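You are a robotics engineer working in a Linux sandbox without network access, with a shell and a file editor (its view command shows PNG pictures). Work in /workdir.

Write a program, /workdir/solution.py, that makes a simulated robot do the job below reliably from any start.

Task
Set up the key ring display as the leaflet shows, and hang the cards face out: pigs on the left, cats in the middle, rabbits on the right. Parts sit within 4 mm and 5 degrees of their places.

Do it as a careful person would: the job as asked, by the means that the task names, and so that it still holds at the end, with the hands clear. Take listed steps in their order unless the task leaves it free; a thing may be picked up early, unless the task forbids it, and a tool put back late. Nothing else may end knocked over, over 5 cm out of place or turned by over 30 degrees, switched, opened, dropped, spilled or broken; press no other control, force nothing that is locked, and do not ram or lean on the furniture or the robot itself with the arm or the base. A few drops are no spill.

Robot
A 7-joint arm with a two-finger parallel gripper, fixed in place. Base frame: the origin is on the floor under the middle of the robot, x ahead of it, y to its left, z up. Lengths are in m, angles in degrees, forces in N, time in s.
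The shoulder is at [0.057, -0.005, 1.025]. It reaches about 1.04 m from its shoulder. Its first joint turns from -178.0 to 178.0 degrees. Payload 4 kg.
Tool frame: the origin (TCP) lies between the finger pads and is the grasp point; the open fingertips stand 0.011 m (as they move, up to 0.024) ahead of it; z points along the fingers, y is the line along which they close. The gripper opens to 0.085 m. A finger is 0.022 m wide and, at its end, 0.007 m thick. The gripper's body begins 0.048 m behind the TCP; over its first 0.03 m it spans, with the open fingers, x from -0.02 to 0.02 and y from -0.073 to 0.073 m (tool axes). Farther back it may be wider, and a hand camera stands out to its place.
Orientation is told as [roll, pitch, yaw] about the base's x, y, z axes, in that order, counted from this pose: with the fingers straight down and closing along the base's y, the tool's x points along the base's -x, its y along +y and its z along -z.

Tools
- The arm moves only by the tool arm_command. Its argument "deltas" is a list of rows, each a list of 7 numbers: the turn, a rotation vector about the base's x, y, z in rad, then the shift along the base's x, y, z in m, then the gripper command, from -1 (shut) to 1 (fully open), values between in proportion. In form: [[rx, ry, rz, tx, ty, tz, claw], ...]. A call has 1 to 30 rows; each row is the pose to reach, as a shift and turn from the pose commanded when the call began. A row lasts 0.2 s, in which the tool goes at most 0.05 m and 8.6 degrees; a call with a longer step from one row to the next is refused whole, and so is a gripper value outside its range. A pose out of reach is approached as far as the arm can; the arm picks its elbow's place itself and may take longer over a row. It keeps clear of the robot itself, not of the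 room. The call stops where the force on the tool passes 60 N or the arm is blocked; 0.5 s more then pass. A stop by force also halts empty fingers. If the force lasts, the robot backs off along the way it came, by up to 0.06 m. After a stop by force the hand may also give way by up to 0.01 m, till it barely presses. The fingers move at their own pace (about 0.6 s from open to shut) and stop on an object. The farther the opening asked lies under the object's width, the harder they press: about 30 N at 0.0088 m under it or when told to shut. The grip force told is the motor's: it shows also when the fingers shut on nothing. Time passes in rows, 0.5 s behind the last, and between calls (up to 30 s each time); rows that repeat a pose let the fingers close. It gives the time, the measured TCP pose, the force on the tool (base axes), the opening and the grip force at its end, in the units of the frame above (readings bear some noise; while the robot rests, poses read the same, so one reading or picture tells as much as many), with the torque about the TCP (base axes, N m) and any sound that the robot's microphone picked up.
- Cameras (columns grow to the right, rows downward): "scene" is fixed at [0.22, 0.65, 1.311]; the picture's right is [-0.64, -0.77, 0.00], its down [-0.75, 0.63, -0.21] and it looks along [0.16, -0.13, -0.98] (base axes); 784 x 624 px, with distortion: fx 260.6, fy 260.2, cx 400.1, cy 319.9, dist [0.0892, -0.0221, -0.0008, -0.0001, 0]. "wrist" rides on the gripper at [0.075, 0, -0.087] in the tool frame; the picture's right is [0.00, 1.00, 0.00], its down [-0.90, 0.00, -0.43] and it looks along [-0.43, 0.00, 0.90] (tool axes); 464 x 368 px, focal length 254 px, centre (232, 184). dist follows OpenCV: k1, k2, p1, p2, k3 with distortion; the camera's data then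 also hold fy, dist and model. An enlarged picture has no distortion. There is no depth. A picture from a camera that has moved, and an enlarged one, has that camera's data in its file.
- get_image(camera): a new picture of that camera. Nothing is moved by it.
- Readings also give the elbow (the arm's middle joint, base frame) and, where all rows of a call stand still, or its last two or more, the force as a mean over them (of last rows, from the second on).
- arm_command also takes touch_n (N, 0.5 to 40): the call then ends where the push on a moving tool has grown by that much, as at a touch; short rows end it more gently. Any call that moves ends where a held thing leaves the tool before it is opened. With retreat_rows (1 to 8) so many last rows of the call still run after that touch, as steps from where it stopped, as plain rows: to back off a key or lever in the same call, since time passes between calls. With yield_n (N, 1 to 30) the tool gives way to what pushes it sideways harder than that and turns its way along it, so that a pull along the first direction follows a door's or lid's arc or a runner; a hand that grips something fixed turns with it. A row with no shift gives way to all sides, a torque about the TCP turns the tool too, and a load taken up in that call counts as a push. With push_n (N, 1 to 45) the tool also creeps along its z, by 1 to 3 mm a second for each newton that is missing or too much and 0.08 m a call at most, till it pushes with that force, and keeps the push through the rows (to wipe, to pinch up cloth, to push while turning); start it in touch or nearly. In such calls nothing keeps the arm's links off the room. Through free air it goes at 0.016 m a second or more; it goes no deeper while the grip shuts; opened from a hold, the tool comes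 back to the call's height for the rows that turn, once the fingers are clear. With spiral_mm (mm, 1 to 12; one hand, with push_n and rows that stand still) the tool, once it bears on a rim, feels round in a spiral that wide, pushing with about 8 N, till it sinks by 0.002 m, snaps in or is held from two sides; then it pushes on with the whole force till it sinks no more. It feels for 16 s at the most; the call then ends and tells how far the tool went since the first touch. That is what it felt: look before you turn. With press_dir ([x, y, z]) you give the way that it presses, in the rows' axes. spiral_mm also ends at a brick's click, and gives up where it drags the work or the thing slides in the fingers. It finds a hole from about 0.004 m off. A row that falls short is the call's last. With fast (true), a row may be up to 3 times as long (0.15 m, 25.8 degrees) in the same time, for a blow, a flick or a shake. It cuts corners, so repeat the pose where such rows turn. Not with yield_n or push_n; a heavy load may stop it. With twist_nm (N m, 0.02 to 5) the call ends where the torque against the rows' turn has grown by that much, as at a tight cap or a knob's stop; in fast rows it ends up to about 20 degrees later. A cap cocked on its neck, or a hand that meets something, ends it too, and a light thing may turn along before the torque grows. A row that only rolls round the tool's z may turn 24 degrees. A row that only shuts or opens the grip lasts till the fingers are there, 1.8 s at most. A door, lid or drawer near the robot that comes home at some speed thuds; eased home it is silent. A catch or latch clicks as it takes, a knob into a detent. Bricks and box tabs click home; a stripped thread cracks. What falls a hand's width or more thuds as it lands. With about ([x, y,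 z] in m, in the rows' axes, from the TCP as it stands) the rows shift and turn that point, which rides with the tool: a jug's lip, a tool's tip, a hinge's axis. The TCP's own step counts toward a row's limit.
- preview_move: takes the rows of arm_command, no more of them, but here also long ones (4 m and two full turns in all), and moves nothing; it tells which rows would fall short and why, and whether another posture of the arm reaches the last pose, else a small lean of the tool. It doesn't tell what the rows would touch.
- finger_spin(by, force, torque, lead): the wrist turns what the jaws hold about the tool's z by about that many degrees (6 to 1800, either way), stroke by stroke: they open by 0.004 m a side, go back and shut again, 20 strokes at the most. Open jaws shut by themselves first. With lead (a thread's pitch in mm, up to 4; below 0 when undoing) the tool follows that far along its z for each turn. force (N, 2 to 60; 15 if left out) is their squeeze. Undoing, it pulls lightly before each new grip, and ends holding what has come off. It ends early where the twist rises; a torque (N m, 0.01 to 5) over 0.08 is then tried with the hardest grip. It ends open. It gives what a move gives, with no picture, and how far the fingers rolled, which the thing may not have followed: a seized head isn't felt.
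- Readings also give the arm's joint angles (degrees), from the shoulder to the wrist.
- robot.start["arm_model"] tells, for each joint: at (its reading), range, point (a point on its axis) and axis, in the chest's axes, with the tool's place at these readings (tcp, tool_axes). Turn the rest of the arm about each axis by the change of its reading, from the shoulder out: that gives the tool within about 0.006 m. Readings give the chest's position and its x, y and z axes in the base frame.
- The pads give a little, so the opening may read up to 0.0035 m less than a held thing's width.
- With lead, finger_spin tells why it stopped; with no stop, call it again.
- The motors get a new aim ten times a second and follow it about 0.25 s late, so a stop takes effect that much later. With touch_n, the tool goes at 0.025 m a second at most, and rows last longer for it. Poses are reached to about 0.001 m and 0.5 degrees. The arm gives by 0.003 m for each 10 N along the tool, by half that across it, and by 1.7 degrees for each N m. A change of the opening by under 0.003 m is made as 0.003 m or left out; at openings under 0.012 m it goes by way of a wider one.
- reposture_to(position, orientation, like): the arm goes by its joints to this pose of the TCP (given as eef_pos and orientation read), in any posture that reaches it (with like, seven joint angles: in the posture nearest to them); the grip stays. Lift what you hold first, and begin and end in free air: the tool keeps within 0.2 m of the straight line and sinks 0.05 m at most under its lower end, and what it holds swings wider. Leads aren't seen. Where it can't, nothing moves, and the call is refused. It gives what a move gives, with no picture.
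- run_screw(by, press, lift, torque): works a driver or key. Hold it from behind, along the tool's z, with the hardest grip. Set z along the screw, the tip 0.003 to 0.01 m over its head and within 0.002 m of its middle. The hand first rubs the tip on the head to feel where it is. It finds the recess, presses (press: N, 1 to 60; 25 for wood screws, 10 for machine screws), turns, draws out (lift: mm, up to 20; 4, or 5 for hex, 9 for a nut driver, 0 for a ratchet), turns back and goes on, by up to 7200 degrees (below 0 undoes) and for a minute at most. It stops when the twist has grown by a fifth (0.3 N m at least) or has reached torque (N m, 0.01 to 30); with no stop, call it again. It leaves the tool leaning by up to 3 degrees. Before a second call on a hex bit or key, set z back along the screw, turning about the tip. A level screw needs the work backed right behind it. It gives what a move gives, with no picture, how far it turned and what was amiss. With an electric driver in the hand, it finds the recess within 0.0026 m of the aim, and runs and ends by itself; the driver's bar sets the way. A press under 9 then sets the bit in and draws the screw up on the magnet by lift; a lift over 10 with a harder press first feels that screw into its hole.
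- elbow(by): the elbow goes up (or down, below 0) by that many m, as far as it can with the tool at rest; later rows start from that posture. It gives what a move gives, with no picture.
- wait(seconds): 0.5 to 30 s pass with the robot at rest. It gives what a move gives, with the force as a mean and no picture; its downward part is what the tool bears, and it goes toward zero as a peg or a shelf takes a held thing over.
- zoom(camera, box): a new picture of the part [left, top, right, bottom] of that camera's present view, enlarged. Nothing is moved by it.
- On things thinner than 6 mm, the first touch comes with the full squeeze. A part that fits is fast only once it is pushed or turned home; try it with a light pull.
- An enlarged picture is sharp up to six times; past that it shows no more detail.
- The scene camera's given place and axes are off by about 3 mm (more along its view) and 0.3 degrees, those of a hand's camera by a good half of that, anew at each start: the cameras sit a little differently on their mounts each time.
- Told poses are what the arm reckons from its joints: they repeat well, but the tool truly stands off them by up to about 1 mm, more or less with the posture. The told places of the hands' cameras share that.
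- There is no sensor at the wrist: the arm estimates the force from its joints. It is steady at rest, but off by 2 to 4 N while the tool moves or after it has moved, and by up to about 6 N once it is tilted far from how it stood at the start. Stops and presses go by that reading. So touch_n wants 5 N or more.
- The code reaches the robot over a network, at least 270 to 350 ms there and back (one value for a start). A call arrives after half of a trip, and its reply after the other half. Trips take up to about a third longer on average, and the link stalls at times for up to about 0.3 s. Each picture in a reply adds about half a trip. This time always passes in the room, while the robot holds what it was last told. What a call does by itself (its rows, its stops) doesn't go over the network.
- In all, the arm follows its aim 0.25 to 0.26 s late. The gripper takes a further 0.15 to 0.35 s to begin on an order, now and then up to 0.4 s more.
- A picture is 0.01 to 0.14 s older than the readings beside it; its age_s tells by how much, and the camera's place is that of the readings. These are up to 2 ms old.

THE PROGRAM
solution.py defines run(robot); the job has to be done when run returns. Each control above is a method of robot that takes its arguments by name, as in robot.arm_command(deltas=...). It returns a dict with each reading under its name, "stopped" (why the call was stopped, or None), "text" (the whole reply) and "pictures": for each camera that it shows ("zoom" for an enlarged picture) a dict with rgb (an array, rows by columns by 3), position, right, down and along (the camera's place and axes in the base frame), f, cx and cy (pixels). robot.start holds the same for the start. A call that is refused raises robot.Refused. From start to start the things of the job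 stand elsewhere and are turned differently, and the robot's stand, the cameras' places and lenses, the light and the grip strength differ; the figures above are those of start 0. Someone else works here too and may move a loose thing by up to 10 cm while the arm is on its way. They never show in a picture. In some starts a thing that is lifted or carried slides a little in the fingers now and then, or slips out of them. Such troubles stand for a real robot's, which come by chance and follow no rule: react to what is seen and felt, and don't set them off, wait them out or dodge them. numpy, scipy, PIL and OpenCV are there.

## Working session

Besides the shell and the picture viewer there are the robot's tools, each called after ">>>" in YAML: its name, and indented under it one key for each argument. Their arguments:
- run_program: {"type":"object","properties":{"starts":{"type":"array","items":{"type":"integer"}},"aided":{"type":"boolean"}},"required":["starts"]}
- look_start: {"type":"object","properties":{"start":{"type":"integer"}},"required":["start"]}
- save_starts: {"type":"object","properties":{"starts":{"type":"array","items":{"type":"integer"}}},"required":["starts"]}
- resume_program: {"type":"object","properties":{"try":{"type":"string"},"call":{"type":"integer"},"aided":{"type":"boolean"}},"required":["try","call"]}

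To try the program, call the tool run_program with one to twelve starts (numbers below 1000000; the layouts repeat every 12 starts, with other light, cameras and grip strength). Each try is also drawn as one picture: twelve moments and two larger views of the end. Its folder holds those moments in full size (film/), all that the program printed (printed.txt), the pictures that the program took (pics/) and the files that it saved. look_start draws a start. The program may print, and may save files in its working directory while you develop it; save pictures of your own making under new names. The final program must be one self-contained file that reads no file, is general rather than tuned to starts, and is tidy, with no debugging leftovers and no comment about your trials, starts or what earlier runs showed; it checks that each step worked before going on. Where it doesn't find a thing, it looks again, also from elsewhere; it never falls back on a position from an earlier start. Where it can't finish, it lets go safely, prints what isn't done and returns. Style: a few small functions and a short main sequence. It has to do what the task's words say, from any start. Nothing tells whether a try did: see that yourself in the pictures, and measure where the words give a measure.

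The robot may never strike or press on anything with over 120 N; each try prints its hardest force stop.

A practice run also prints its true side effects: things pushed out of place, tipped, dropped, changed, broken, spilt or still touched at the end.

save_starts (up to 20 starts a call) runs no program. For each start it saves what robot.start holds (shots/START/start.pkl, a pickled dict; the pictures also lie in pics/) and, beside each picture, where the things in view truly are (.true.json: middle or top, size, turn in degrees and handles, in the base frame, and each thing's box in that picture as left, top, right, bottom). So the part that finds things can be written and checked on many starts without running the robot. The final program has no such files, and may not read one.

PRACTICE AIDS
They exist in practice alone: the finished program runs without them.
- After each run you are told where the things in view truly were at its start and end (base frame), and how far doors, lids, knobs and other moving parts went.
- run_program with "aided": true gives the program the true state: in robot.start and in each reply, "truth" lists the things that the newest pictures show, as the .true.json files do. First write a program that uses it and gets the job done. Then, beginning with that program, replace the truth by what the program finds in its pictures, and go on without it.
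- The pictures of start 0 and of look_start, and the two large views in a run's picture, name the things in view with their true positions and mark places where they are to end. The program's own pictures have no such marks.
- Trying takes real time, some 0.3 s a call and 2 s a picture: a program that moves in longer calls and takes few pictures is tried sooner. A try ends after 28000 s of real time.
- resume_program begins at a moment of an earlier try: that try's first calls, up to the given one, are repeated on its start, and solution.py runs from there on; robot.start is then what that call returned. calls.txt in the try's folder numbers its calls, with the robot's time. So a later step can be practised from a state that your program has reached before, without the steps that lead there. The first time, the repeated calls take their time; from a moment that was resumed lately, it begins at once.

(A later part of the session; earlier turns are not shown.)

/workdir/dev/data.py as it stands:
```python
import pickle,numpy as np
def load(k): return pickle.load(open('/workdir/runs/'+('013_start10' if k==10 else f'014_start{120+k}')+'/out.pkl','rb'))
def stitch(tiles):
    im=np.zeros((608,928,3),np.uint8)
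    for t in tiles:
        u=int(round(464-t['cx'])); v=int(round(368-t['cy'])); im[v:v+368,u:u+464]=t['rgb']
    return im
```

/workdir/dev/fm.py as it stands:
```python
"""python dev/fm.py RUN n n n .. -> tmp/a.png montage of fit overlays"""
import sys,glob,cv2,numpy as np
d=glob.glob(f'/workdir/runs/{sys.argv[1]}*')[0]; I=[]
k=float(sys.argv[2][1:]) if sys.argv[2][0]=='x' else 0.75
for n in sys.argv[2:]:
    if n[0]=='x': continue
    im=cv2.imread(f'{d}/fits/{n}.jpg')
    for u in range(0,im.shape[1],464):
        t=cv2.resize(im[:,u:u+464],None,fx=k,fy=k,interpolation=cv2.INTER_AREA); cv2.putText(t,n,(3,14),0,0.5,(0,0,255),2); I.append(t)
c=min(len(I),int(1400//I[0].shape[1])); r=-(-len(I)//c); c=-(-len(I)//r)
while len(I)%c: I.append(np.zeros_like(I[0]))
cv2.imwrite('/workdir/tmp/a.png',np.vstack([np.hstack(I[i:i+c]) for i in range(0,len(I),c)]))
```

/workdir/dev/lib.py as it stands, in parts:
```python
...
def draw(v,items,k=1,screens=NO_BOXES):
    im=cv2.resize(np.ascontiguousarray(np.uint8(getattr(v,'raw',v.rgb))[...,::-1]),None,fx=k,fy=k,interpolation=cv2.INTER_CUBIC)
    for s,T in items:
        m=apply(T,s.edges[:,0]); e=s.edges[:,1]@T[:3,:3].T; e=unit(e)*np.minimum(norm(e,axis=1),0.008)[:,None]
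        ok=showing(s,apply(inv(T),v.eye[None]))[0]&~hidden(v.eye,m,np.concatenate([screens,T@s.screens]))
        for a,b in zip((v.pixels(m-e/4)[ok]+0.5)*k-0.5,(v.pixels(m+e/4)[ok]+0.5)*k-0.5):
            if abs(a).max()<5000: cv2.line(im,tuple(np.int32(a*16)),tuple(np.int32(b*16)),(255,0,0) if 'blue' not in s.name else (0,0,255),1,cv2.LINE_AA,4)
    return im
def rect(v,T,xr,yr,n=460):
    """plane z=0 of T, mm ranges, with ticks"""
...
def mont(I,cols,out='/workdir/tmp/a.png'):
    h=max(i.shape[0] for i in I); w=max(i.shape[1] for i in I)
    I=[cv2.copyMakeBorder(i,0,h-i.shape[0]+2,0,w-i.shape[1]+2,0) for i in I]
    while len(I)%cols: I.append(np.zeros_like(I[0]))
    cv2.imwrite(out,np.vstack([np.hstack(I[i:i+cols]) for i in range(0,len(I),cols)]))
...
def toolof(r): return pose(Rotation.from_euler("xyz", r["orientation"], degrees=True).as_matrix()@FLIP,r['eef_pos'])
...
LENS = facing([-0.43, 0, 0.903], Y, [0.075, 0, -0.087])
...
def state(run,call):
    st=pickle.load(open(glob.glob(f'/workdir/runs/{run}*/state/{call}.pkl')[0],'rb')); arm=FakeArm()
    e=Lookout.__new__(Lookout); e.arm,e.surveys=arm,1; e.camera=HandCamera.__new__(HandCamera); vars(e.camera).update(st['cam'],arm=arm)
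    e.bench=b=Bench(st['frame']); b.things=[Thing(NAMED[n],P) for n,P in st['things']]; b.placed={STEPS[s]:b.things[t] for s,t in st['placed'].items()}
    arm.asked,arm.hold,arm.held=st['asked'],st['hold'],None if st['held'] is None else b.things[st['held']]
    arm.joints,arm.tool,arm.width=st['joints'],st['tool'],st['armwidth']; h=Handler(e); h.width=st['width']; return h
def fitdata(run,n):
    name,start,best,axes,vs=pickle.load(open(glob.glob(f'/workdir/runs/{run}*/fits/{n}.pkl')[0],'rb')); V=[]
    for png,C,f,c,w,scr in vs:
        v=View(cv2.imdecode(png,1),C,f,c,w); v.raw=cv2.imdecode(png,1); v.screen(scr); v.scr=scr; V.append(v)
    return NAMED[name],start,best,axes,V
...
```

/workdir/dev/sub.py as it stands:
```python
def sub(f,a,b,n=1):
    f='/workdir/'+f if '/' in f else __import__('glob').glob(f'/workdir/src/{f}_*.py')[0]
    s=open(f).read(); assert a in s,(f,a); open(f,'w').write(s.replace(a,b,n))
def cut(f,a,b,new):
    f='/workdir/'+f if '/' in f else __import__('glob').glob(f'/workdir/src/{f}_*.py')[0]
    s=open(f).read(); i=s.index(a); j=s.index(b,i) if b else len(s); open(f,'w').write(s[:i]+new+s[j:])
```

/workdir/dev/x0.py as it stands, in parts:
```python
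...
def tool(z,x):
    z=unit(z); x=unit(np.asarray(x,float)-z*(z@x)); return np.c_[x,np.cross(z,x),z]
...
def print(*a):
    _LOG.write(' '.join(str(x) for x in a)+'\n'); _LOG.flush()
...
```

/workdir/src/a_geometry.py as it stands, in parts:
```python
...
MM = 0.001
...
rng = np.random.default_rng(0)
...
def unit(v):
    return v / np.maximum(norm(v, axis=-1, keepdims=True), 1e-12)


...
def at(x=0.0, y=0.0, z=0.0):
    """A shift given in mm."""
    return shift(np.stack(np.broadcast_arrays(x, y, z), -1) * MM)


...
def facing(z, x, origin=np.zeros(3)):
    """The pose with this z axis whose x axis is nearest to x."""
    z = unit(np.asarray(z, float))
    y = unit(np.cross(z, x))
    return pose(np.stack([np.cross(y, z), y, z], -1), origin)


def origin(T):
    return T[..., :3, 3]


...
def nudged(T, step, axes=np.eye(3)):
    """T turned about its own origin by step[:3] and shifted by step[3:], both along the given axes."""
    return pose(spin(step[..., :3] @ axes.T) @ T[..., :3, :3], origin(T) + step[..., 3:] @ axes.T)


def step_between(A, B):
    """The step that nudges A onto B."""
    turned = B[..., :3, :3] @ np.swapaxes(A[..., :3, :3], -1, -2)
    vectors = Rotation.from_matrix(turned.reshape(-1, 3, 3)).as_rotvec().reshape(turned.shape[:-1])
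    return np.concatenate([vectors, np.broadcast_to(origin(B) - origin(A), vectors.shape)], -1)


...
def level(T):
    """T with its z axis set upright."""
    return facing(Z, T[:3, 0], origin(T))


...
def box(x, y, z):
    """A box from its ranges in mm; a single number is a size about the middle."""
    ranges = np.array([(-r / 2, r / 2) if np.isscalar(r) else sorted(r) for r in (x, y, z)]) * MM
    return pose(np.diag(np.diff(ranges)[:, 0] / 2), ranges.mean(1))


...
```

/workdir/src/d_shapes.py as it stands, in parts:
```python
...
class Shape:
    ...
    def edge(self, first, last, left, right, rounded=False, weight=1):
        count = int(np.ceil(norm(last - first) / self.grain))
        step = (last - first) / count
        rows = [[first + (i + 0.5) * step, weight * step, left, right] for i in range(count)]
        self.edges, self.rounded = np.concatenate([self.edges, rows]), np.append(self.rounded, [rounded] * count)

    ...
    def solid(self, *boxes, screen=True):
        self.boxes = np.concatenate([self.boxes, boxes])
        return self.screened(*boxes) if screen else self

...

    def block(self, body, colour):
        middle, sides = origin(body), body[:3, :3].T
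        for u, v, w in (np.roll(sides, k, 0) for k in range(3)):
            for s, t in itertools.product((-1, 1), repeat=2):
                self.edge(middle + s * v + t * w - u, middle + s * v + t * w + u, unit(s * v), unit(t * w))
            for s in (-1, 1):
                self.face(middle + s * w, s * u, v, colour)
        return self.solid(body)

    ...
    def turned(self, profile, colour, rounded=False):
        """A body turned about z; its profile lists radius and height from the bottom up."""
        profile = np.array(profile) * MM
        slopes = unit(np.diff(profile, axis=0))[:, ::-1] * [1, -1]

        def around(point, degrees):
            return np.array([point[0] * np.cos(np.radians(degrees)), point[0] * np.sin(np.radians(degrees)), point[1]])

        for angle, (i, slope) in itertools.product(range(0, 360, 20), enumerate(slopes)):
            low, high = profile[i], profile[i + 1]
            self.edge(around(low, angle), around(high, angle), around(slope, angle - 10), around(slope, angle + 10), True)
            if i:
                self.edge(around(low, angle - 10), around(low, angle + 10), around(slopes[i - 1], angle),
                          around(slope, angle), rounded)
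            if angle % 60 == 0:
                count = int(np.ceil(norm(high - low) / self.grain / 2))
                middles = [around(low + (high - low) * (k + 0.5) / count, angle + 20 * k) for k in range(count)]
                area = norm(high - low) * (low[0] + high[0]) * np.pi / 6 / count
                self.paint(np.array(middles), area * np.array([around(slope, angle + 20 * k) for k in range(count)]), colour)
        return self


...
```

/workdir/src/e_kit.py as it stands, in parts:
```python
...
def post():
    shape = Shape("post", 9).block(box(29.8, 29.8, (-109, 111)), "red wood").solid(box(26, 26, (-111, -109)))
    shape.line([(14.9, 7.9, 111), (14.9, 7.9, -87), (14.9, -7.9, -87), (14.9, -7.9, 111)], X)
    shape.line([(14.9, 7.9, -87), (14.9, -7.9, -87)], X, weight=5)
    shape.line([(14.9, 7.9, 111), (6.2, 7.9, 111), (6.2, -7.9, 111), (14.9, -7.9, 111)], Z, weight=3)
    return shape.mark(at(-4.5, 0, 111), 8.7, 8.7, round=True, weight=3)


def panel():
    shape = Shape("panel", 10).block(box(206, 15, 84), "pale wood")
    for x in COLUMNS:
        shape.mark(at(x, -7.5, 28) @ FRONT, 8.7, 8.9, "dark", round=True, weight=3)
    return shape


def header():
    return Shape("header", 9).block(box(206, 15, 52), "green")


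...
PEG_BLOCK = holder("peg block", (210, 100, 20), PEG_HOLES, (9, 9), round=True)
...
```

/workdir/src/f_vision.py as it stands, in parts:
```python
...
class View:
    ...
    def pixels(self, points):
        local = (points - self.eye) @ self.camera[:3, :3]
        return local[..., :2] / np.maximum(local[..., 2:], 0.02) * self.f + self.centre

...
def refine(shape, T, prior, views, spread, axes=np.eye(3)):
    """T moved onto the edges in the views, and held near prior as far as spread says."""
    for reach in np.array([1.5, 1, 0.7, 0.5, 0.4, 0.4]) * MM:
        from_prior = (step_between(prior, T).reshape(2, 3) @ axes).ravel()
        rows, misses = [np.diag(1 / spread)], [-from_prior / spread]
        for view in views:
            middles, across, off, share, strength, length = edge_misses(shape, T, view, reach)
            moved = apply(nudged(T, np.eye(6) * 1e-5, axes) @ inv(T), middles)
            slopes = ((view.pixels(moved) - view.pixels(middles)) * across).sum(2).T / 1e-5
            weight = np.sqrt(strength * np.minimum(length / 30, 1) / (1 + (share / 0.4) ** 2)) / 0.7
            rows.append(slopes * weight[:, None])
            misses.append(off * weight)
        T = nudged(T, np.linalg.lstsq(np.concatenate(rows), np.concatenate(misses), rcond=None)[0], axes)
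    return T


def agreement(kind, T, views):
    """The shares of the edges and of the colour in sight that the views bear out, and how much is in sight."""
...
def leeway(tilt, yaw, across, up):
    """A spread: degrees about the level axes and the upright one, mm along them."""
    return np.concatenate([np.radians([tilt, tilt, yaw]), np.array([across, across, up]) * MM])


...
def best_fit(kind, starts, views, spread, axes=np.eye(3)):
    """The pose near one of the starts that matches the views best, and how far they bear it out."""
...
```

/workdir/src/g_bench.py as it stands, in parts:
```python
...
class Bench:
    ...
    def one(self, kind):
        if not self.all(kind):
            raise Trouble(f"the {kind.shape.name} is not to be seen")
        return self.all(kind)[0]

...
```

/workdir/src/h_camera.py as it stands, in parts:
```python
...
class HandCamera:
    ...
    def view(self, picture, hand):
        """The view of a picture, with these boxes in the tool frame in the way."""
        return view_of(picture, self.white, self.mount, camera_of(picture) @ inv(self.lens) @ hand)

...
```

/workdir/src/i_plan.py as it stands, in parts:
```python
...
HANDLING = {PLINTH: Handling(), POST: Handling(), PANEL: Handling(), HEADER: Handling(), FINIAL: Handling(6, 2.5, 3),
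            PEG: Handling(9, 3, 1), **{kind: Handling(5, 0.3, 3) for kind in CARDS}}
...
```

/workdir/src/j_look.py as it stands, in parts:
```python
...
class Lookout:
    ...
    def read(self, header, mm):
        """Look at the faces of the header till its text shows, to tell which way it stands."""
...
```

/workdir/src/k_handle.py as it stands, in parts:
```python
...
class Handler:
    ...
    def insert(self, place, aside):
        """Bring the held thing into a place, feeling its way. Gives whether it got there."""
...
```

```bash
cd /workdir && cut -c1-150 runs/027_start5/log.txt | sed 's/ deg / /; s/ mm / /' | tail -n +8
```

```text
210 13s fit#4 panel [0.86 0.39 0.05] [-0.1 0.4 -0.4] [-1.2 -0.7 1.3]
214 18s fit#5 post weak [0.75 0.09 0.06] [0 -0.5 0.3] [0.2 0 0.6]
219 24s fit#6 post [0.78 0.52 0.03] [-0.2 -0.2 0.1] [-0.8 -0.1 -0.1]
221 26s fit#7 panel [0.88 0.39 0.05] [-0.1 0.3 0.4] [-0.1 0.2 0.2]
224 34s arm_command 18 F [-1.3 -1.6 4.7] w14.8 
225 36s arm_command 8 F [0 0 2.9] w14.8 STOP in row 7: the force on the tool chan 
226 39s arm_command 6 F [0.2 -0.5 2] w14.8 STOP in row 6: the force on the tool chan 
226 39s insert [0 0 0] -> True left 3.7 
229 42s fit#8 panel [0.97 0.45 0.07] [0.1 0.1 -0.2] [0.1 0.1 0.2]
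229 42s carry_out step5 header
229 42s inspect header[-295 18 30] x[-1 0 0] z[0 0 1]
232 46s fit#9 header [0.93 0.9 0.23] [-0.1 0.4 0.2] [-2.6 1 -1.3]
232 47s pick header[-298 17 29] x[1 0 0] z[0 0 1] grip15@[-2 0 6] z[-0.3 0 -1] x[-1 0 0.3] 
236 51s fit#10 header [0.91 1 0.1] [0.1 -0.1 -0.2] [0.8 -1.3 1.5]
238 52s fit#11 header [0.89 1 0.19] [0 0 0] [-0.1 -0.1 0.2]
241 55s grasp -> True w15.1 g25
243 57s fit#12 header [0.94 1 0.07] [-0.1 0.9 -0.2] [-0.1 -0.7 -0.3]
243 58s put step5 header[-2 97 222] x[1 0 0] z[0 0 1] 
246 61s fit#13 header [0.86 1 0.07] [0.1 -1.7 0.3] [-0.2 0.6 0.7]
246 61s put step5 header[-2 97 222] x[1 0 0] z[0 0 1] 
248 63s fit#14 header [0.86 1 0.07] [0 -0.7 -0.1] [0 -0.1 0.1]
252 66s fit#15 post weak [0.82 0.02 0.04] [0 0.1 -0.3] [0.7 -0.1 0.7]
256 71s fit#16 post weak [0.85 0.27 0.07] [0 0 -0.5] [0.5 -0.4 0.3]
258 73s fit#17 header [0.92 1 0.07] [0 0.5 0] [0 -0.2 -0.1]
262 78s arm_command 6 F [-1 -0.8 2.5] w14.8 STOP in row 6: the force on the tool chan 
262 78s insert [0 0 0] -> True left -0.1 
265 81s fit#18 header [0.91 1 0.1] [-0.1 -0.2 -0.1] [-0.3 0.1 0.3]
265 81s carry_out step6 finial
265 81s pick finial[92 -143 23] x[1 0.2 0] z[0 0 1] grip21@[3 0 -3] z[0.5 0 -0.9] x[-0.9 0 -0.5] 
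269 85s fit#19 finial [0.89 0.67 0.23] [-4.3 -0.6 3.1] [0.2 2.6 0.7]
271 87s fit#20 finial [0.79 0.54 0.47] [0.5 -0.2 -0.4] [-0.3 -0.6 -0.6]
274 89s grasp -> True w20.3 g15
276 91s fit#21 finial weak [0.79 0.21 0.24] [1.1 -0.1 3.2] [-0.5 -0.5 2.2]
276 91s put step6 finial[-116 99 238] x[1 0 0] z[0 0 1] 
279 96s fit#22 finial [0.75 0.67 0.24] [0.4 1.6 1.3] [-1 0.2 1.1]
283 100s fit#23 post weak [0.79 0 0.05] [0 0.3 0.3] [-0.8 0.2 0.3]
285 102s fit#24 finial [0.72 0.57 0.24] [0.2 -0.7 0.9] [0 -0.3 -0.4]
287 107s insert [0 0 0] -> True left -1.5 
290 109s fit#25 finial [0.87 0.97 0.13] [3.7 0.5 -1.6] [1.9 -1.9 0.7]
290 109s carry_out step7 finial
290 110s pick finial[188 163 15] x[0 -1 0] z[-0.1 0 1] grip21@[2 0 -6] z[0.3 0 -1] x[-1 0 -0.3] 
294 113s fit#26 finial [0.93 0.96 0.2] [14.8 -15.3 16.7] [-0.1 0.6 -0.6]
294 114s pick finial[188 164 14] x[0.3 -0.9 -0.4] z[0 -0.4 0.9] grip21@[2 0 -6] z[0.3 0 -1] x[-1 0 -0.3] 
297 118s fit#27 finial [0.95 0.98 0.22] [4.2 1.9 -12.3] [0.4 2.3 0.5]
299 119s fit#28 finial [0.89 0.98 0.44] [1 0.6 -2.2] [0 0.1 -0.5]
302 121s grasp -> True w20.3 g15
304 123s fit#29 finial [0.81 0.72 0.22] [1.4 -0.1 1.9] [0 -0.3 1.4]
304 124s put step7 finial[113 96 239] x[1 0 0] z[0 0 1] 
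307 128s fit#30 finial [0.84 0.67 0.22] [0.1 0.3 3] [1 -0.2 1.2]
311 131s fit#31 post weak [0.75 0.19 0.16] [-0.7 -0.1 -0.2] [0.2 0.2 -0.6]
313 133s fit#32 finial [0.86 0.64 0.22] [0.2 -0.4 1.7] [-0.5 -0.2 -0.4]
315 136s arm_command 12 F [0.5 -0.2 4.9] w20.3 
315 136s insert [0 0 0] -> True left -0.6 
318 139s fit#33 finial [0.99 0.98 0.22] [-0.6 -2.3 -0.9] [0.6 -1.1 0.9]
318 139s carry_out step8 peg
318 146s pick peg[262 -62 32] x[1 0 0] z[0 0 1] grip8@[3 0 10] z[0.5 0 -0.9] x[-0.9 0 -0.5] 
322 151s fit#34 peg [0.8 0.91 0.17] [7.7 -8.2 3.6] [0.9 2.1 -1.8]
324 152s fit#35 peg [0.84 0.94 0.33] [-2.3 2.6 0] [-0.7 -0.5 -1]
327 155s grasp -> True w8.1 g27
329 158s fit#36 peg [0.89 0.68 0.24] [-0.5 -5.4 0.2] [-3.7 0 1.9]
329 159s put step8 peg[-64 78 103] x[1 0 0] z[0 -1 0.2] 
333 167s fit#37 peg [0.8 0.63 0.25] [1.4 5.7 -0.8] [-0.6 -0.1 -4.4]
333 168s put step8 peg[-64 78 103] x[1 0 0] z[0 -1 0.2] 
335 170s fit#38 peg [0.76 0.71 0.25] [-1.2 3.5 0.8] [-1.3 -0.1 1.9]
335 171s put step8 peg[-64 78 103] x[1 0 0] z[0 -1 0.2] 
337 174s fit#39 peg [0.81 0.62 0.25] [-0.1 -0.3 0.1] [-0.6 0.3 1.7]
341 178s fit#40 panel [0.73 0.54 0.3] [-0.9 -0.2 -0.4] [-1.7 1.6 -0.1]
343 180s fit#41 peg [0.8 0.59 0.25] [0 -0.4 0] [0 0 -0.1]
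345 186s arm_command 16 F [-3.8 -1.7 0.5] w8.1 STOP in row 16: the force on the tool cha 
345 186s insert [0 0 0] -> True left -0.6 
348 190s fit#42 peg weak [0.48 0.66 0.21] [-0.7 0 -5.2] [-1.5 -2.1 -0.2]
348 190s fit#43 peg [0.87 0.6 0.24] [14.2 -21.8 -8] [-1.5 -4.5 -1.3]
348 190s TROUBLE Trouble('the peg does not sit right') ['carry_out', 'bring', 'put']
348 190s look_over
365 205s REFUSED reposture_to it found no way there; nothing moved
367 206s REFUSED reposture_to it found no way there; nothing moved
369 207s REFUSED reposture_to it found no way there; nothing moved
375 232s missing [] undone [8, 9, 10, 11, 12, 13, 14, 15, 16, 17, 18, 19]
375 232s carry_out step8 peg
375 236s pick peg[-63 72 99] x[-0.3 0.2 -0.9] z[0 -1 -0.2] grip8@[4 0 10] z[0.7 0 -0.7] x[-0.7 0 -0.7] 
378 246s fit#44 peg [0.72 0.76 0.27] [-2.9 -2.2 -2.4] [-4.2 -1.1 -0.9]
380 247s fit#45 peg [0.72 0.71 0.54] [-1.3 1.3 1.1] [0.6 1 -0.4]
383 250s grasp -> True w8.1 g27
385 253s fit#46 peg [0.71 0.55 0.26] [-1.4 -5.8 1.1] [-14.9 0.1 -1.6]
385 254s put step8 peg[-63 80 104] x[1 0 0] z[0 -1 0.2] 
388 259s fit#47 peg [0.61 0.47 0.27] [0.4 -0.2 -0.3] [1.2 0.8 -0.4]
388 259s fit#48 peg [0.7 0.67 0.23] [-0.5 -16.2 0.2] [1.5 1 10.3]
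392 264s fit#49 panel [0.7 0.54 0.29] [0.2 -0.5 -0.9] [-2 0.6 -1.5]
394 265s fit#50 peg [0.62 0.38 0.26] [0.1 -0.8 -0.1] [-1.8 -0.8 -0.2]
394 266s fit#51 peg [0.63 0.36 0.28] [0.1 -4.7 -0.2] [-2.3 -0.8 1.3]
394 266s fit#52 peg [0.66 0.6 0.25] [-0.4 -20 0.2] [1.1 -0.7 -3.4]
397 274s insert [0 0 0] -> True left -3.4 
400 277s fit#53 peg weak [0.25 0.49 0.17] [-1.8 3.3 6] [1.1 0.2 0.7]
400 277s fit#54 peg weak [0.51 0.97 0.22] [-25.6 11.2 59] [-11.6 -6.4 -5.4]
400 278s fit#55 peg weak [0.55 1 0.29] [-47.8 66.8 8.6] [-11.7 -5.5 2.3]
400 278s TROUBLE Trouble('the peg does not sit right') ['carry_out', 'bring', 'put']
400 278s END t 761.6
```

```bash
cd /workdir && python dev/fm.py 027 34 35 36 37 38 39 40 41 42 43 8
```

```text
(no output)
```

View /workdir/tmp/a.png

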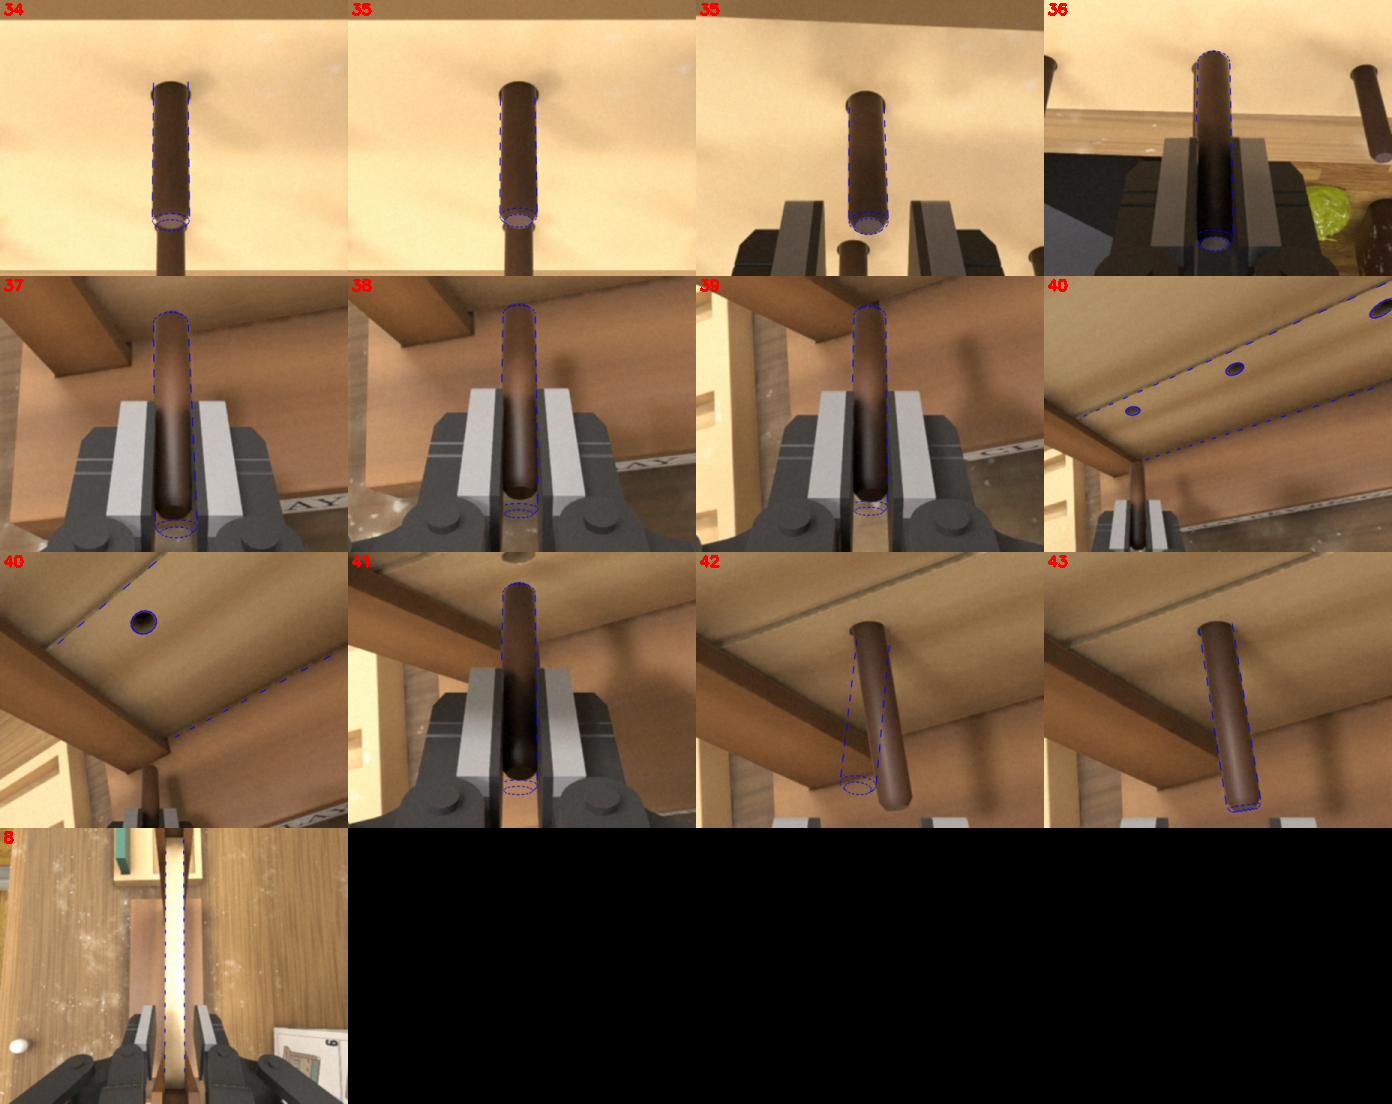

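```bash
cd /workdir && cat >> dev/lib.py <<'E'
def same_cam(v,ref,xr,yr):
    """v resampled into ref's intrinsics (same camera pose assumed), cropped"""
    x,y=np.meshgrid(np.arange(*xr),np.arange(*yr)); p=(np.stack([x,y],-1)-ref.centre)/ref.f*v.f+v.centre
    return cv2.remap(np.ascontiguousarray(v.raw[...,::-1]),np.float32(p),None,cv2.INTER_CUBIC)
E
cat > tmp/t1.py <<'E'
exec(open('/workdir/dev/lib.py').read())
V=[fitdata('027',n)[4][0] for n in (36,37,38,39,41,46,47,50)]
I=[np.uint8(255*(same_cam(v,V[0],(170,290),(40,368))/255)**0.55) for v in V]
for i in I: i[::20,::3]=(255,0,0)
mont([cv2.resize(i,None,fx=1.4,fy=1.4) for i in I],8)
E
python tmp/t1.py
```

```text
(no output)
```

View /workdir/tmp/a.png

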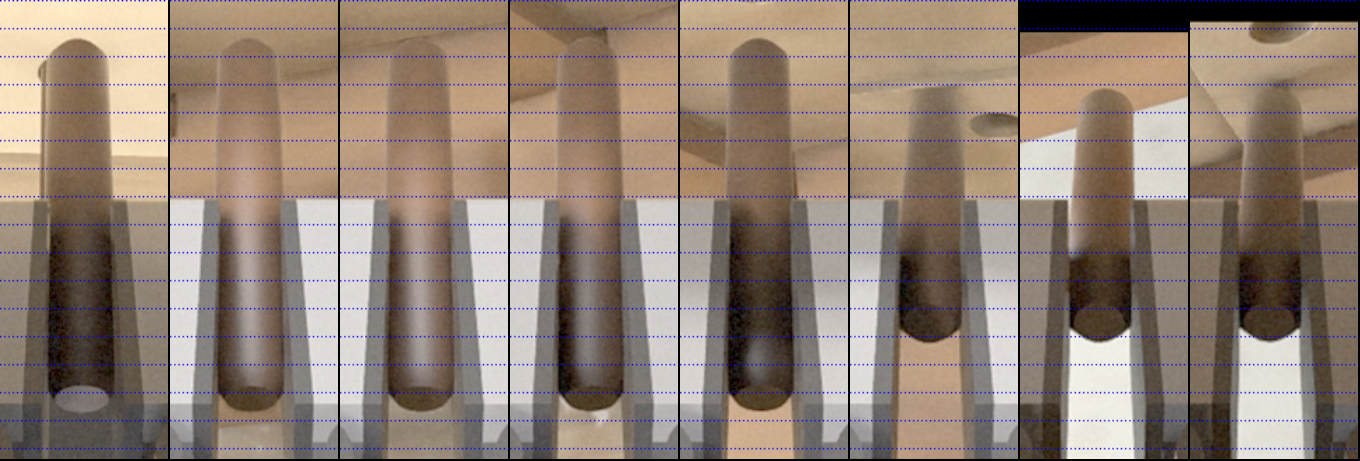

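```bash
cd /workdir && python - <<'E'
import sys; sys.path.insert(0,'dev')
from sub import *
sub('f','''            weight = np.sqrt(strength * np.minimum(length / 30, 1) / (1 + (share / 0.4) ** 2)) / 0.7
''','''            per_mm = view.f * MM / norm(middles - view.eye, axis=1)
            weight = np.sqrt(strength * length / per_mm / 10 / (1 + (share / 0.4) ** 2)) / np.hypot(0.5, 0.12 * per_mm)
''')
sub('f','''    """T moved onto the edges in the views, and held near prior as far as spread says."""''','''    """T moved onto the edges in the views, and held near prior as far as spread says. Each 10 mm of edge is
    trusted to half a pixel and 0.12 mm."""''')
sub('d','''                self.edge(middle + s * v + t * w - u, middle + s * v + t * w + u, unit(s * v), unit(t * w))''',
'''                self.edge(middle + s * v + t * w - u, middle + s * v + t * w + u, unit(s * v), unit(t * w),
                          weight=ends if norm(u) < 0.016 else 1)''')
sub('d','''    def block(self, body, colour):
''','''    def block(self, body, colour, ends=1):
        """A box, whose short edges count ends times."""
''')
sub('d','''around(slope, angle), rounded)''','''around(slope, angle), rounded, 1 if rounded else 2)''')
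sub('e','"red wood").solid(box(26','"red wood", 2).solid(box(26')
sub('e','box(206, 15, 84), "pale wood")','box(206, 15, 84), "pale wood", 3)')
sub('e','box(206, 15, 52), "green")','box(206, 15, 52), "green", 3)')
E
cat > tmp/t1.py <<'E'
exec(open('/workdir/dev/lib.py').read())
def test(run,ns,base=None):
  for n in ns:
    k,start,best,axes,V=fitdata(run,n); tool=V[0].camera@inv(LENS)
    if base is None: base=inv(tool)@start
    P=tool@base; w=HANDLING[k].wobble
    tight=np.append(np.radians([w,.7,w]),np.array([.7,.4,.7])*MM); wide=np.append(np.radians([w,10,w]),np.array([7,.4,7])*MM)
    t=time.time(); A=refine(k.shape,P,P,V,tight,axes); sa=agreement(k,A,V)
    B,sb=best_fit(k,nudged(P,rng.normal(size=(6,6))*wide*.7,axes),V,wide,axes)
    f=lambda T:(step_between(P,T).reshape(2,3)@axes*[[57.3],[1000]]).ravel().round(1)
    print(n,k.shape.name,sa[:2],f(A),'|',sb[:2],f(B),'%.1fs'%(time.time()-t))
test('027',[36,37,38,39,41]); test('027',[12,13,14,17]); test('027',[21,22,24]); test('027',[29,30,32]); test('025',[50,51,54,55,56,59]);test('025',[35,36,38])
E
python tmp/t1.py; cat tmp/s.py
```

```text
36 peg [0.63 0.64] [-0.2 -0.   0.1 -0.5 -0.2 -0.2] | [0.83 0.78] [ 0.1  3.2  0.  -8.9  0.1  9.6] 0.2s
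37 peg [0.67 0.66] [-0.4 -0.1  0.2 -0.5 -0.2 -0.1] | [0.76 0.72] [ 0.   9.1 -0.2 -9.1  0.1  7.1] 0.2s
38 peg [0.71 0.7 ] [-0.5  0.1  0.3 -0.5 -0.1 -0.3] | [0.73 0.74] [  0.6  38.8  -1.  -12.7   0.4  13.7] 0.2s
39 peg [0.73 0.71] [-0.5  0.1  0.3 -0.2 -0.2 -0.3] | [0.75 0.71] [ -0.4  40.4  -0.4 -11.5   0.2  12.2] 0.2s
41 peg [0.68 0.56] [-0.6  0.9  0.3  0.5 -0.2 -0.4] | [0.85 0.78] [-0.5  2.9 -0.3 -8.7  0.2  9.3] 0.2s
12 header [0.94 1.  ] [-0.1  0.4 -0.2  0.1 -0.8 -0.2] | [0.95 1.  ] [-0.4  1.1 -0.3 -8.  -0.6 -2. ] 0.1s
13 header [0.87 1.  ] [-0.1 -0.3 -0.2 -0.1 -0.6  0.2] | [0.86 1.  ] [-0.3 -1.8 -0.2 -1.9 -0.6 -0.7] 0.1s
14 header [0.84 1.  ] [-0.1 -0.3 -0.2 -0.1 -0.6  0.2] | [0.84 1.  ] [-0.4  0.2 -0.3 -5.2 -0.5  0.6] 0.1s
17 header [0.91 1.  ] [-0.1 -0.3 -0.2 -0.1 -0.6  0.4] | [0.93 1.  ] [-0.  -0.1 -0.1  9.4 -0.7  3.8] 0.1s
21 finial [0.77 0.2 ] [-0.4  0.1  0.2  0.5 -0.4  0.2] | [0.78 0.21] [ 0.6  0.4  0.7 -0.5 -0.3  2.1] 0.3s
22 finial [0.7  0.62] [-0.1  0.   0.4  0.4 -0.4  0.4] | [0.36 0.98] [ -7.9  -7.8   4.8 -15.2  -0.4  -0.1] 0.2s
24 finial [0.66 0.57] [-0.1 -0.  -0.1  0.3 -0.4  0.3] | [0.45 0.99] [ -1.3   2.6   3.4 -15.5  -0.5  -3.2] 0.2s
29 finial [0.79 0.71] [ 0.9 -0.1  0.1  0.4 -0.3  0.7] | [0.66 0.89] [ 0.1 11.6 -4.7 -7.6  0.2 11.9] 0.3s
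30 finial [0.84 0.67] [ 0.7 -0.1  0.5  0.4 -0.4  0.7] | [0.73 0.7 ] [ 1.1  5.2 -2.3 -3.9  0.1  6.9] 0.2s
32 finial [0.84 0.67] [ 0.6 -0.1  0.4  0.4 -0.4  0.7] | [0.88 0.67] [ 1.1 -0.2  2.2 -0.2 -0.4  1.9] 0.3s
50 panel [0.8  0.87] [-0.1 -0.1 -0.2 -0.2 -0.5  0.3] | [0.76 0.74] [ 0.2 -4.6 -0.3  3.4 -0.3 -4.8] 0.2s
51 panel [0.89 0.38] [-0.1 -0.2 -0.2 -0.1 -0.5  0.2] | [0.89 0.39] [ 0.1 -1.7 -0.1  2.2 -0.7  0.9] 0.2s
54 panel [0.93 0.38] [-0.2 -0.  -0.2  0.1 -0.6 -0.1] | [0.92 0.38] [ 0.1  0.7 -0.1  1.7 -0.7  1.4] 0.2s
55 panel [0.92 0.38] [-0.2 -0.6 -0.1 -0.2 -0.5  0.3] | [0.94 0.39] [-0.2 -0.9 -0.1  0.  -0.5  1.6] 0.2s
56 panel [0.94 0.38] [-0.2 -0.5 -0.1 -0.1 -0.6  0.1] | [0.95 0.35] [-0.3 -1.9 -0.1 -1.1 -0.5 -0.4] 0.2s
59 panel [0.86 0.38] [-0.2 -0.5 -0.1 -0.1 -0.5  0.2] | [0.88 0.39] [-0.3 -1.8 -0.1 -0.3 -0.5 -0.2] 0.1s
35 post [0.77 0.07] [-0.3 -0.2  0.   1.  -0.4  0. ] | [0.8  0.07] [-0.2 -0.2  0.4  1.1 -0.5  0. ] 0.2s
36 post [0.72 0.04] [-0.2  0.  -0.   0.8 -0.4  0.5] | [0.84 0.08] [-0.3 -0.4 -0.1  1.4 -0.4 -0.5] 0.2s
38 post [0.77 0.1 ] [-0.2 -0.  -0.   1.1 -0.4  0.2] | [0.76 0.14] [-0.4  0.8 -0.   2.6 -0.3 -0.3] 0.2s
exec(open('dev/lib.py').read())
I=[]
for k in map(int,sys.argv[1:]):
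    o=load(k); V=survey_views(o); t0=time.time()
    pegs=np.mean([t['centre'] for t in o['truth'] if 'wooden peg' in t['name']],0)
    F=shift(pegs-Z*0.031)@turn(Z,o['yaw'])@at(27.5)@inv(PACKING[PEG_BLOCK])
    B=Bench(F); LOGS.clear()
    for kind,T in PACKING.items():
        B.find(kind,(F@T)[None],V,leeway(0.1,1,4,2))
    for kind in [HEADER,PANEL,POST,PEG,*CARDS,FINIAL]:
        B.find(kind,B.homes(kind),V,leeway(2 if kind in CARDS else 1,1,2,1))
    LOG('   time',round(time.time()-t0,1))
    for kind in [LEAFLET,PLINTH,HEADER,*CARDS,FINIAL,PANEL,POST,PEG]:
        t=time.time()
        for i in range(kind.count+1):
            if len(B.all(kind))<kind.count:
                P=B.search(kind,V)
                if P is not None: B.add(Thing(kind,P),V)
        LOG('   time',round(time.time()-t,1))
    print('==',k,round(time.time()-t0,1),[(kd.shape.name,len(B.all(kd))) for kd in [LEAFLET,PLINTH,*CARDS,HEADER,PANEL,POST,FINIAL,PEG] if len(B.all(kd))<kd.count])
    print(' | '.join(' '.join(map(str,l)) for l in LOGS if len(sys.argv)<3 or (l[0][0]!=' ' and ((not l[2] and l[1][0]>0.4) or l[2] and l[1][0]<0.55 or (l[1][1]<0.6 and 'card' in l[0])))))
    pickle.dump(([(t.kind.shape.name,t.pose) for t in B.things],F),open(f'tmp/bench{k}.pkl','wb'))
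    I+=[draw(V[i],[(t.kind.shape,t.pose) for t in B.things],1,B.boxes(part='screens'))[:500,a:b] for i,a,b in ((2,250,800),(0,0,600))]
    cv2.imwrite(f'tmp/sv{k}.png',np.hstack(I[-2:]))
cv2.imwrite('tmp/a.png',np.vstack([np.hstack(I[i:i+2]) for i in range(0,len(I),2)]))
```

```bash
cd /workdir && cat >> dev/lib.py <<'E'
def toolat(run,call):
    import re
    for l in open(glob.glob(f'/workdir/runs/{run}*/moves.txt')[0]):
        if l.split()[0]==str(call):
            a=[np.array(x.split(),float) for x in re.findall(r'\[([^\]]*)\]',l.split(' q ')[0])]
            return toolof(dict(eef_pos=a[-2]*MM,orientation=a[-1]))
E
cat > tmp/t2.py <<'E'
exec(open('/workdir/dev/lib.py').read())
k,s,b,ax,V=fitdata('027',35); h=state('027',318); print(origin(h.bench.one(PEG_BLOCK).pose)/MM)
P=level(s); P[2,3]=0.779
for z in (.778,.779,.78):
  P[2,3]=z; A=refine(k.shape,P,P,V,leeway(.2,.2,2,.3)); print(origin(A)/MM,agreement(k,A,V),A[:3,2])
P[2,3]=.779; A=refine(k.shape,P,P,V,leeway(.2,.2,2,.3)); I=[draw(v,[(k.shape,A)],1)[:,140:320] for v in V]
hold=inv(toolat('027',327))@A; print(origin(hold)/MM,hold[:3,2])
for n in (36,37,41):
    k,start,best,axes,V=fitdata('027',n); tool=V[0].camera@inv(LENS@h.camera.mount)
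    if n==36: print('was',origin(inv(tool)@start)/MM,(inv(tool)@start)[:3,2])
    P=tool@hold; print(agreement(k,P,V)); I.append(draw(V[0],[(k.shape,P)],1)[:,140:320])
mont([cv2.resize(np.uint8(255*(i/255)**.6),None,fx=1.5,fy=1.5) for i in I],5)
E
python tmp/t2.py
```

```text
[348.8  238.25 749.5 ]
[348.39 279.33 777.9 ] [0.59 0.88 0.29] [-0.  0.  1.]
[347.08 278.11 778.9 ] [0.77 0.92 0.29] [0. 0. 1.]
[347.68 278.8  779.83] [0.75 0.94 0.29] [ 0. -0.  1.]
[ 5.66 -0.38 29.67] [-0.38  0.01 -0.93]
was [ 6.82 -0.46 31.06] [-0.5   0.   -0.86]
[0.75 0.75 0.22]
[0.73 0.54 0.22]
[0.71 0.81 0.22]
```

View /workdir/tmp/a.png

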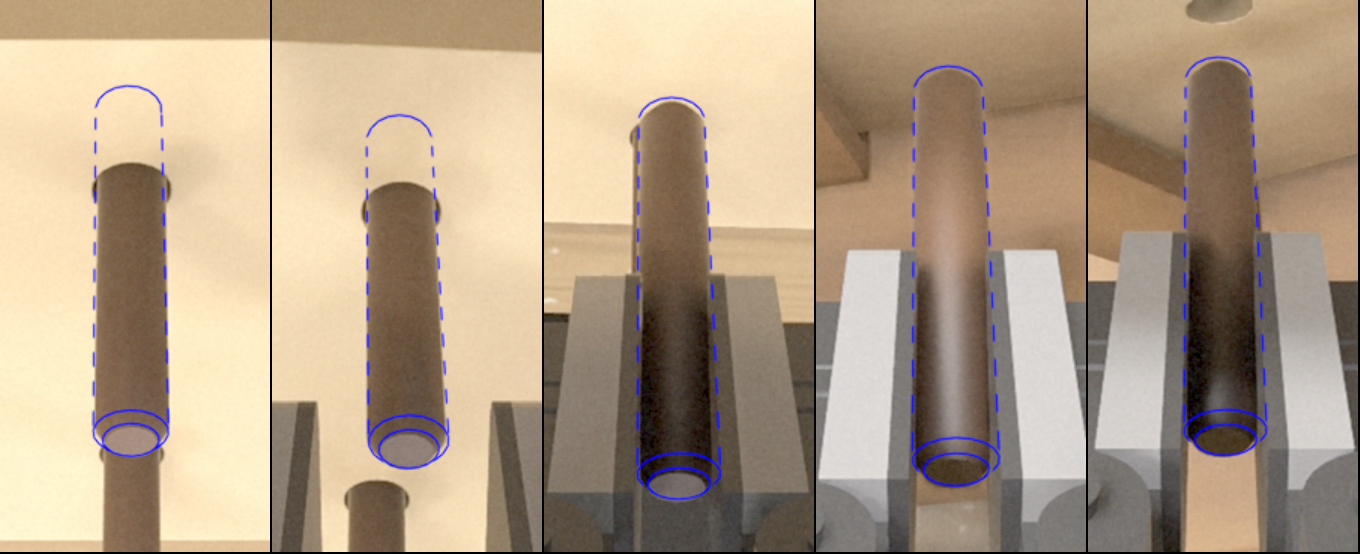

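```bash
cd /workdir && cat > tmp/t2.py <<'E'
exec(open('/workdir/dev/lib.py').read())
k,s,b,ax,V=fitdata('027',35); h=state('027',318)
P=level(s); P[2,3]=0.779; A=refine(k.shape,P,P,V,leeway(.2,.2,2,.3)); hold=inv(toolat('027',327))@A
def width(v,T,zs):
    out=[]
    for z in zs:
        c=origin(T@at(z=z)); side=unit(np.cross(T[:3,2],c-v.eye)); x=np.arange(-6,6,.02)
        pr=np.mean([cv2.remap(v.rgb,np.float32(v.pixels(c+T[:3,2]*d*MM+x[:,None]*side*MM))[None],None,cv2.INTER_CUBIC)[0] for d in np.arange(-3,3,.5)],0)
        g=norm(cv2.GaussianBlur(np.gradient(pr,axis=0),(1,0),0,sigmaY=4),axis=1); out.append(x[300+g[300:].argmax()]-x[g[:300].argmax()])
    return np.round(out,2)
for v in V: print(width(v,A,[-5,5,15]),norm(v.eye-origin(A)))
for n in (36,37,41):
    v=fitdata('027',n)[4][0]; tool=v.camera@inv(LENS@h.camera.mount); print(width(v,tool@hold,[-18,-12,-6]))
v=V[1]; c=A@at(z=25); side=unit(np.cross(Z,origin(c)-v.eye))
I=[rect(v,facing(Z,side,origin(c)),(-6,6),(-6,6),300)]
v=fitdata('027',43)[4][0]; T=fitdata('027',43)[2]; n=unit(np.cross(T[:3,2],np.cross(v.eye-origin(T),T[:3,2])))
I.append(rect(v,facing(n,T[:3,2],origin(T)),(16,28),(-6,6),300));I.append(rect(v,facing(n,T[:3,2],origin(T)),(-28,-16),(-6,6),300))
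mont(I,3)
E
python tmp/t2.py
```

```text
[7.9  7.92 7.96] 0.20312366778261653
[7.92 7.9  7.92] 0.16436607197618436
[8.6  8.56 8.54]
[7.82 7.84 7.88]
[7.74 8.02 8.46]
```

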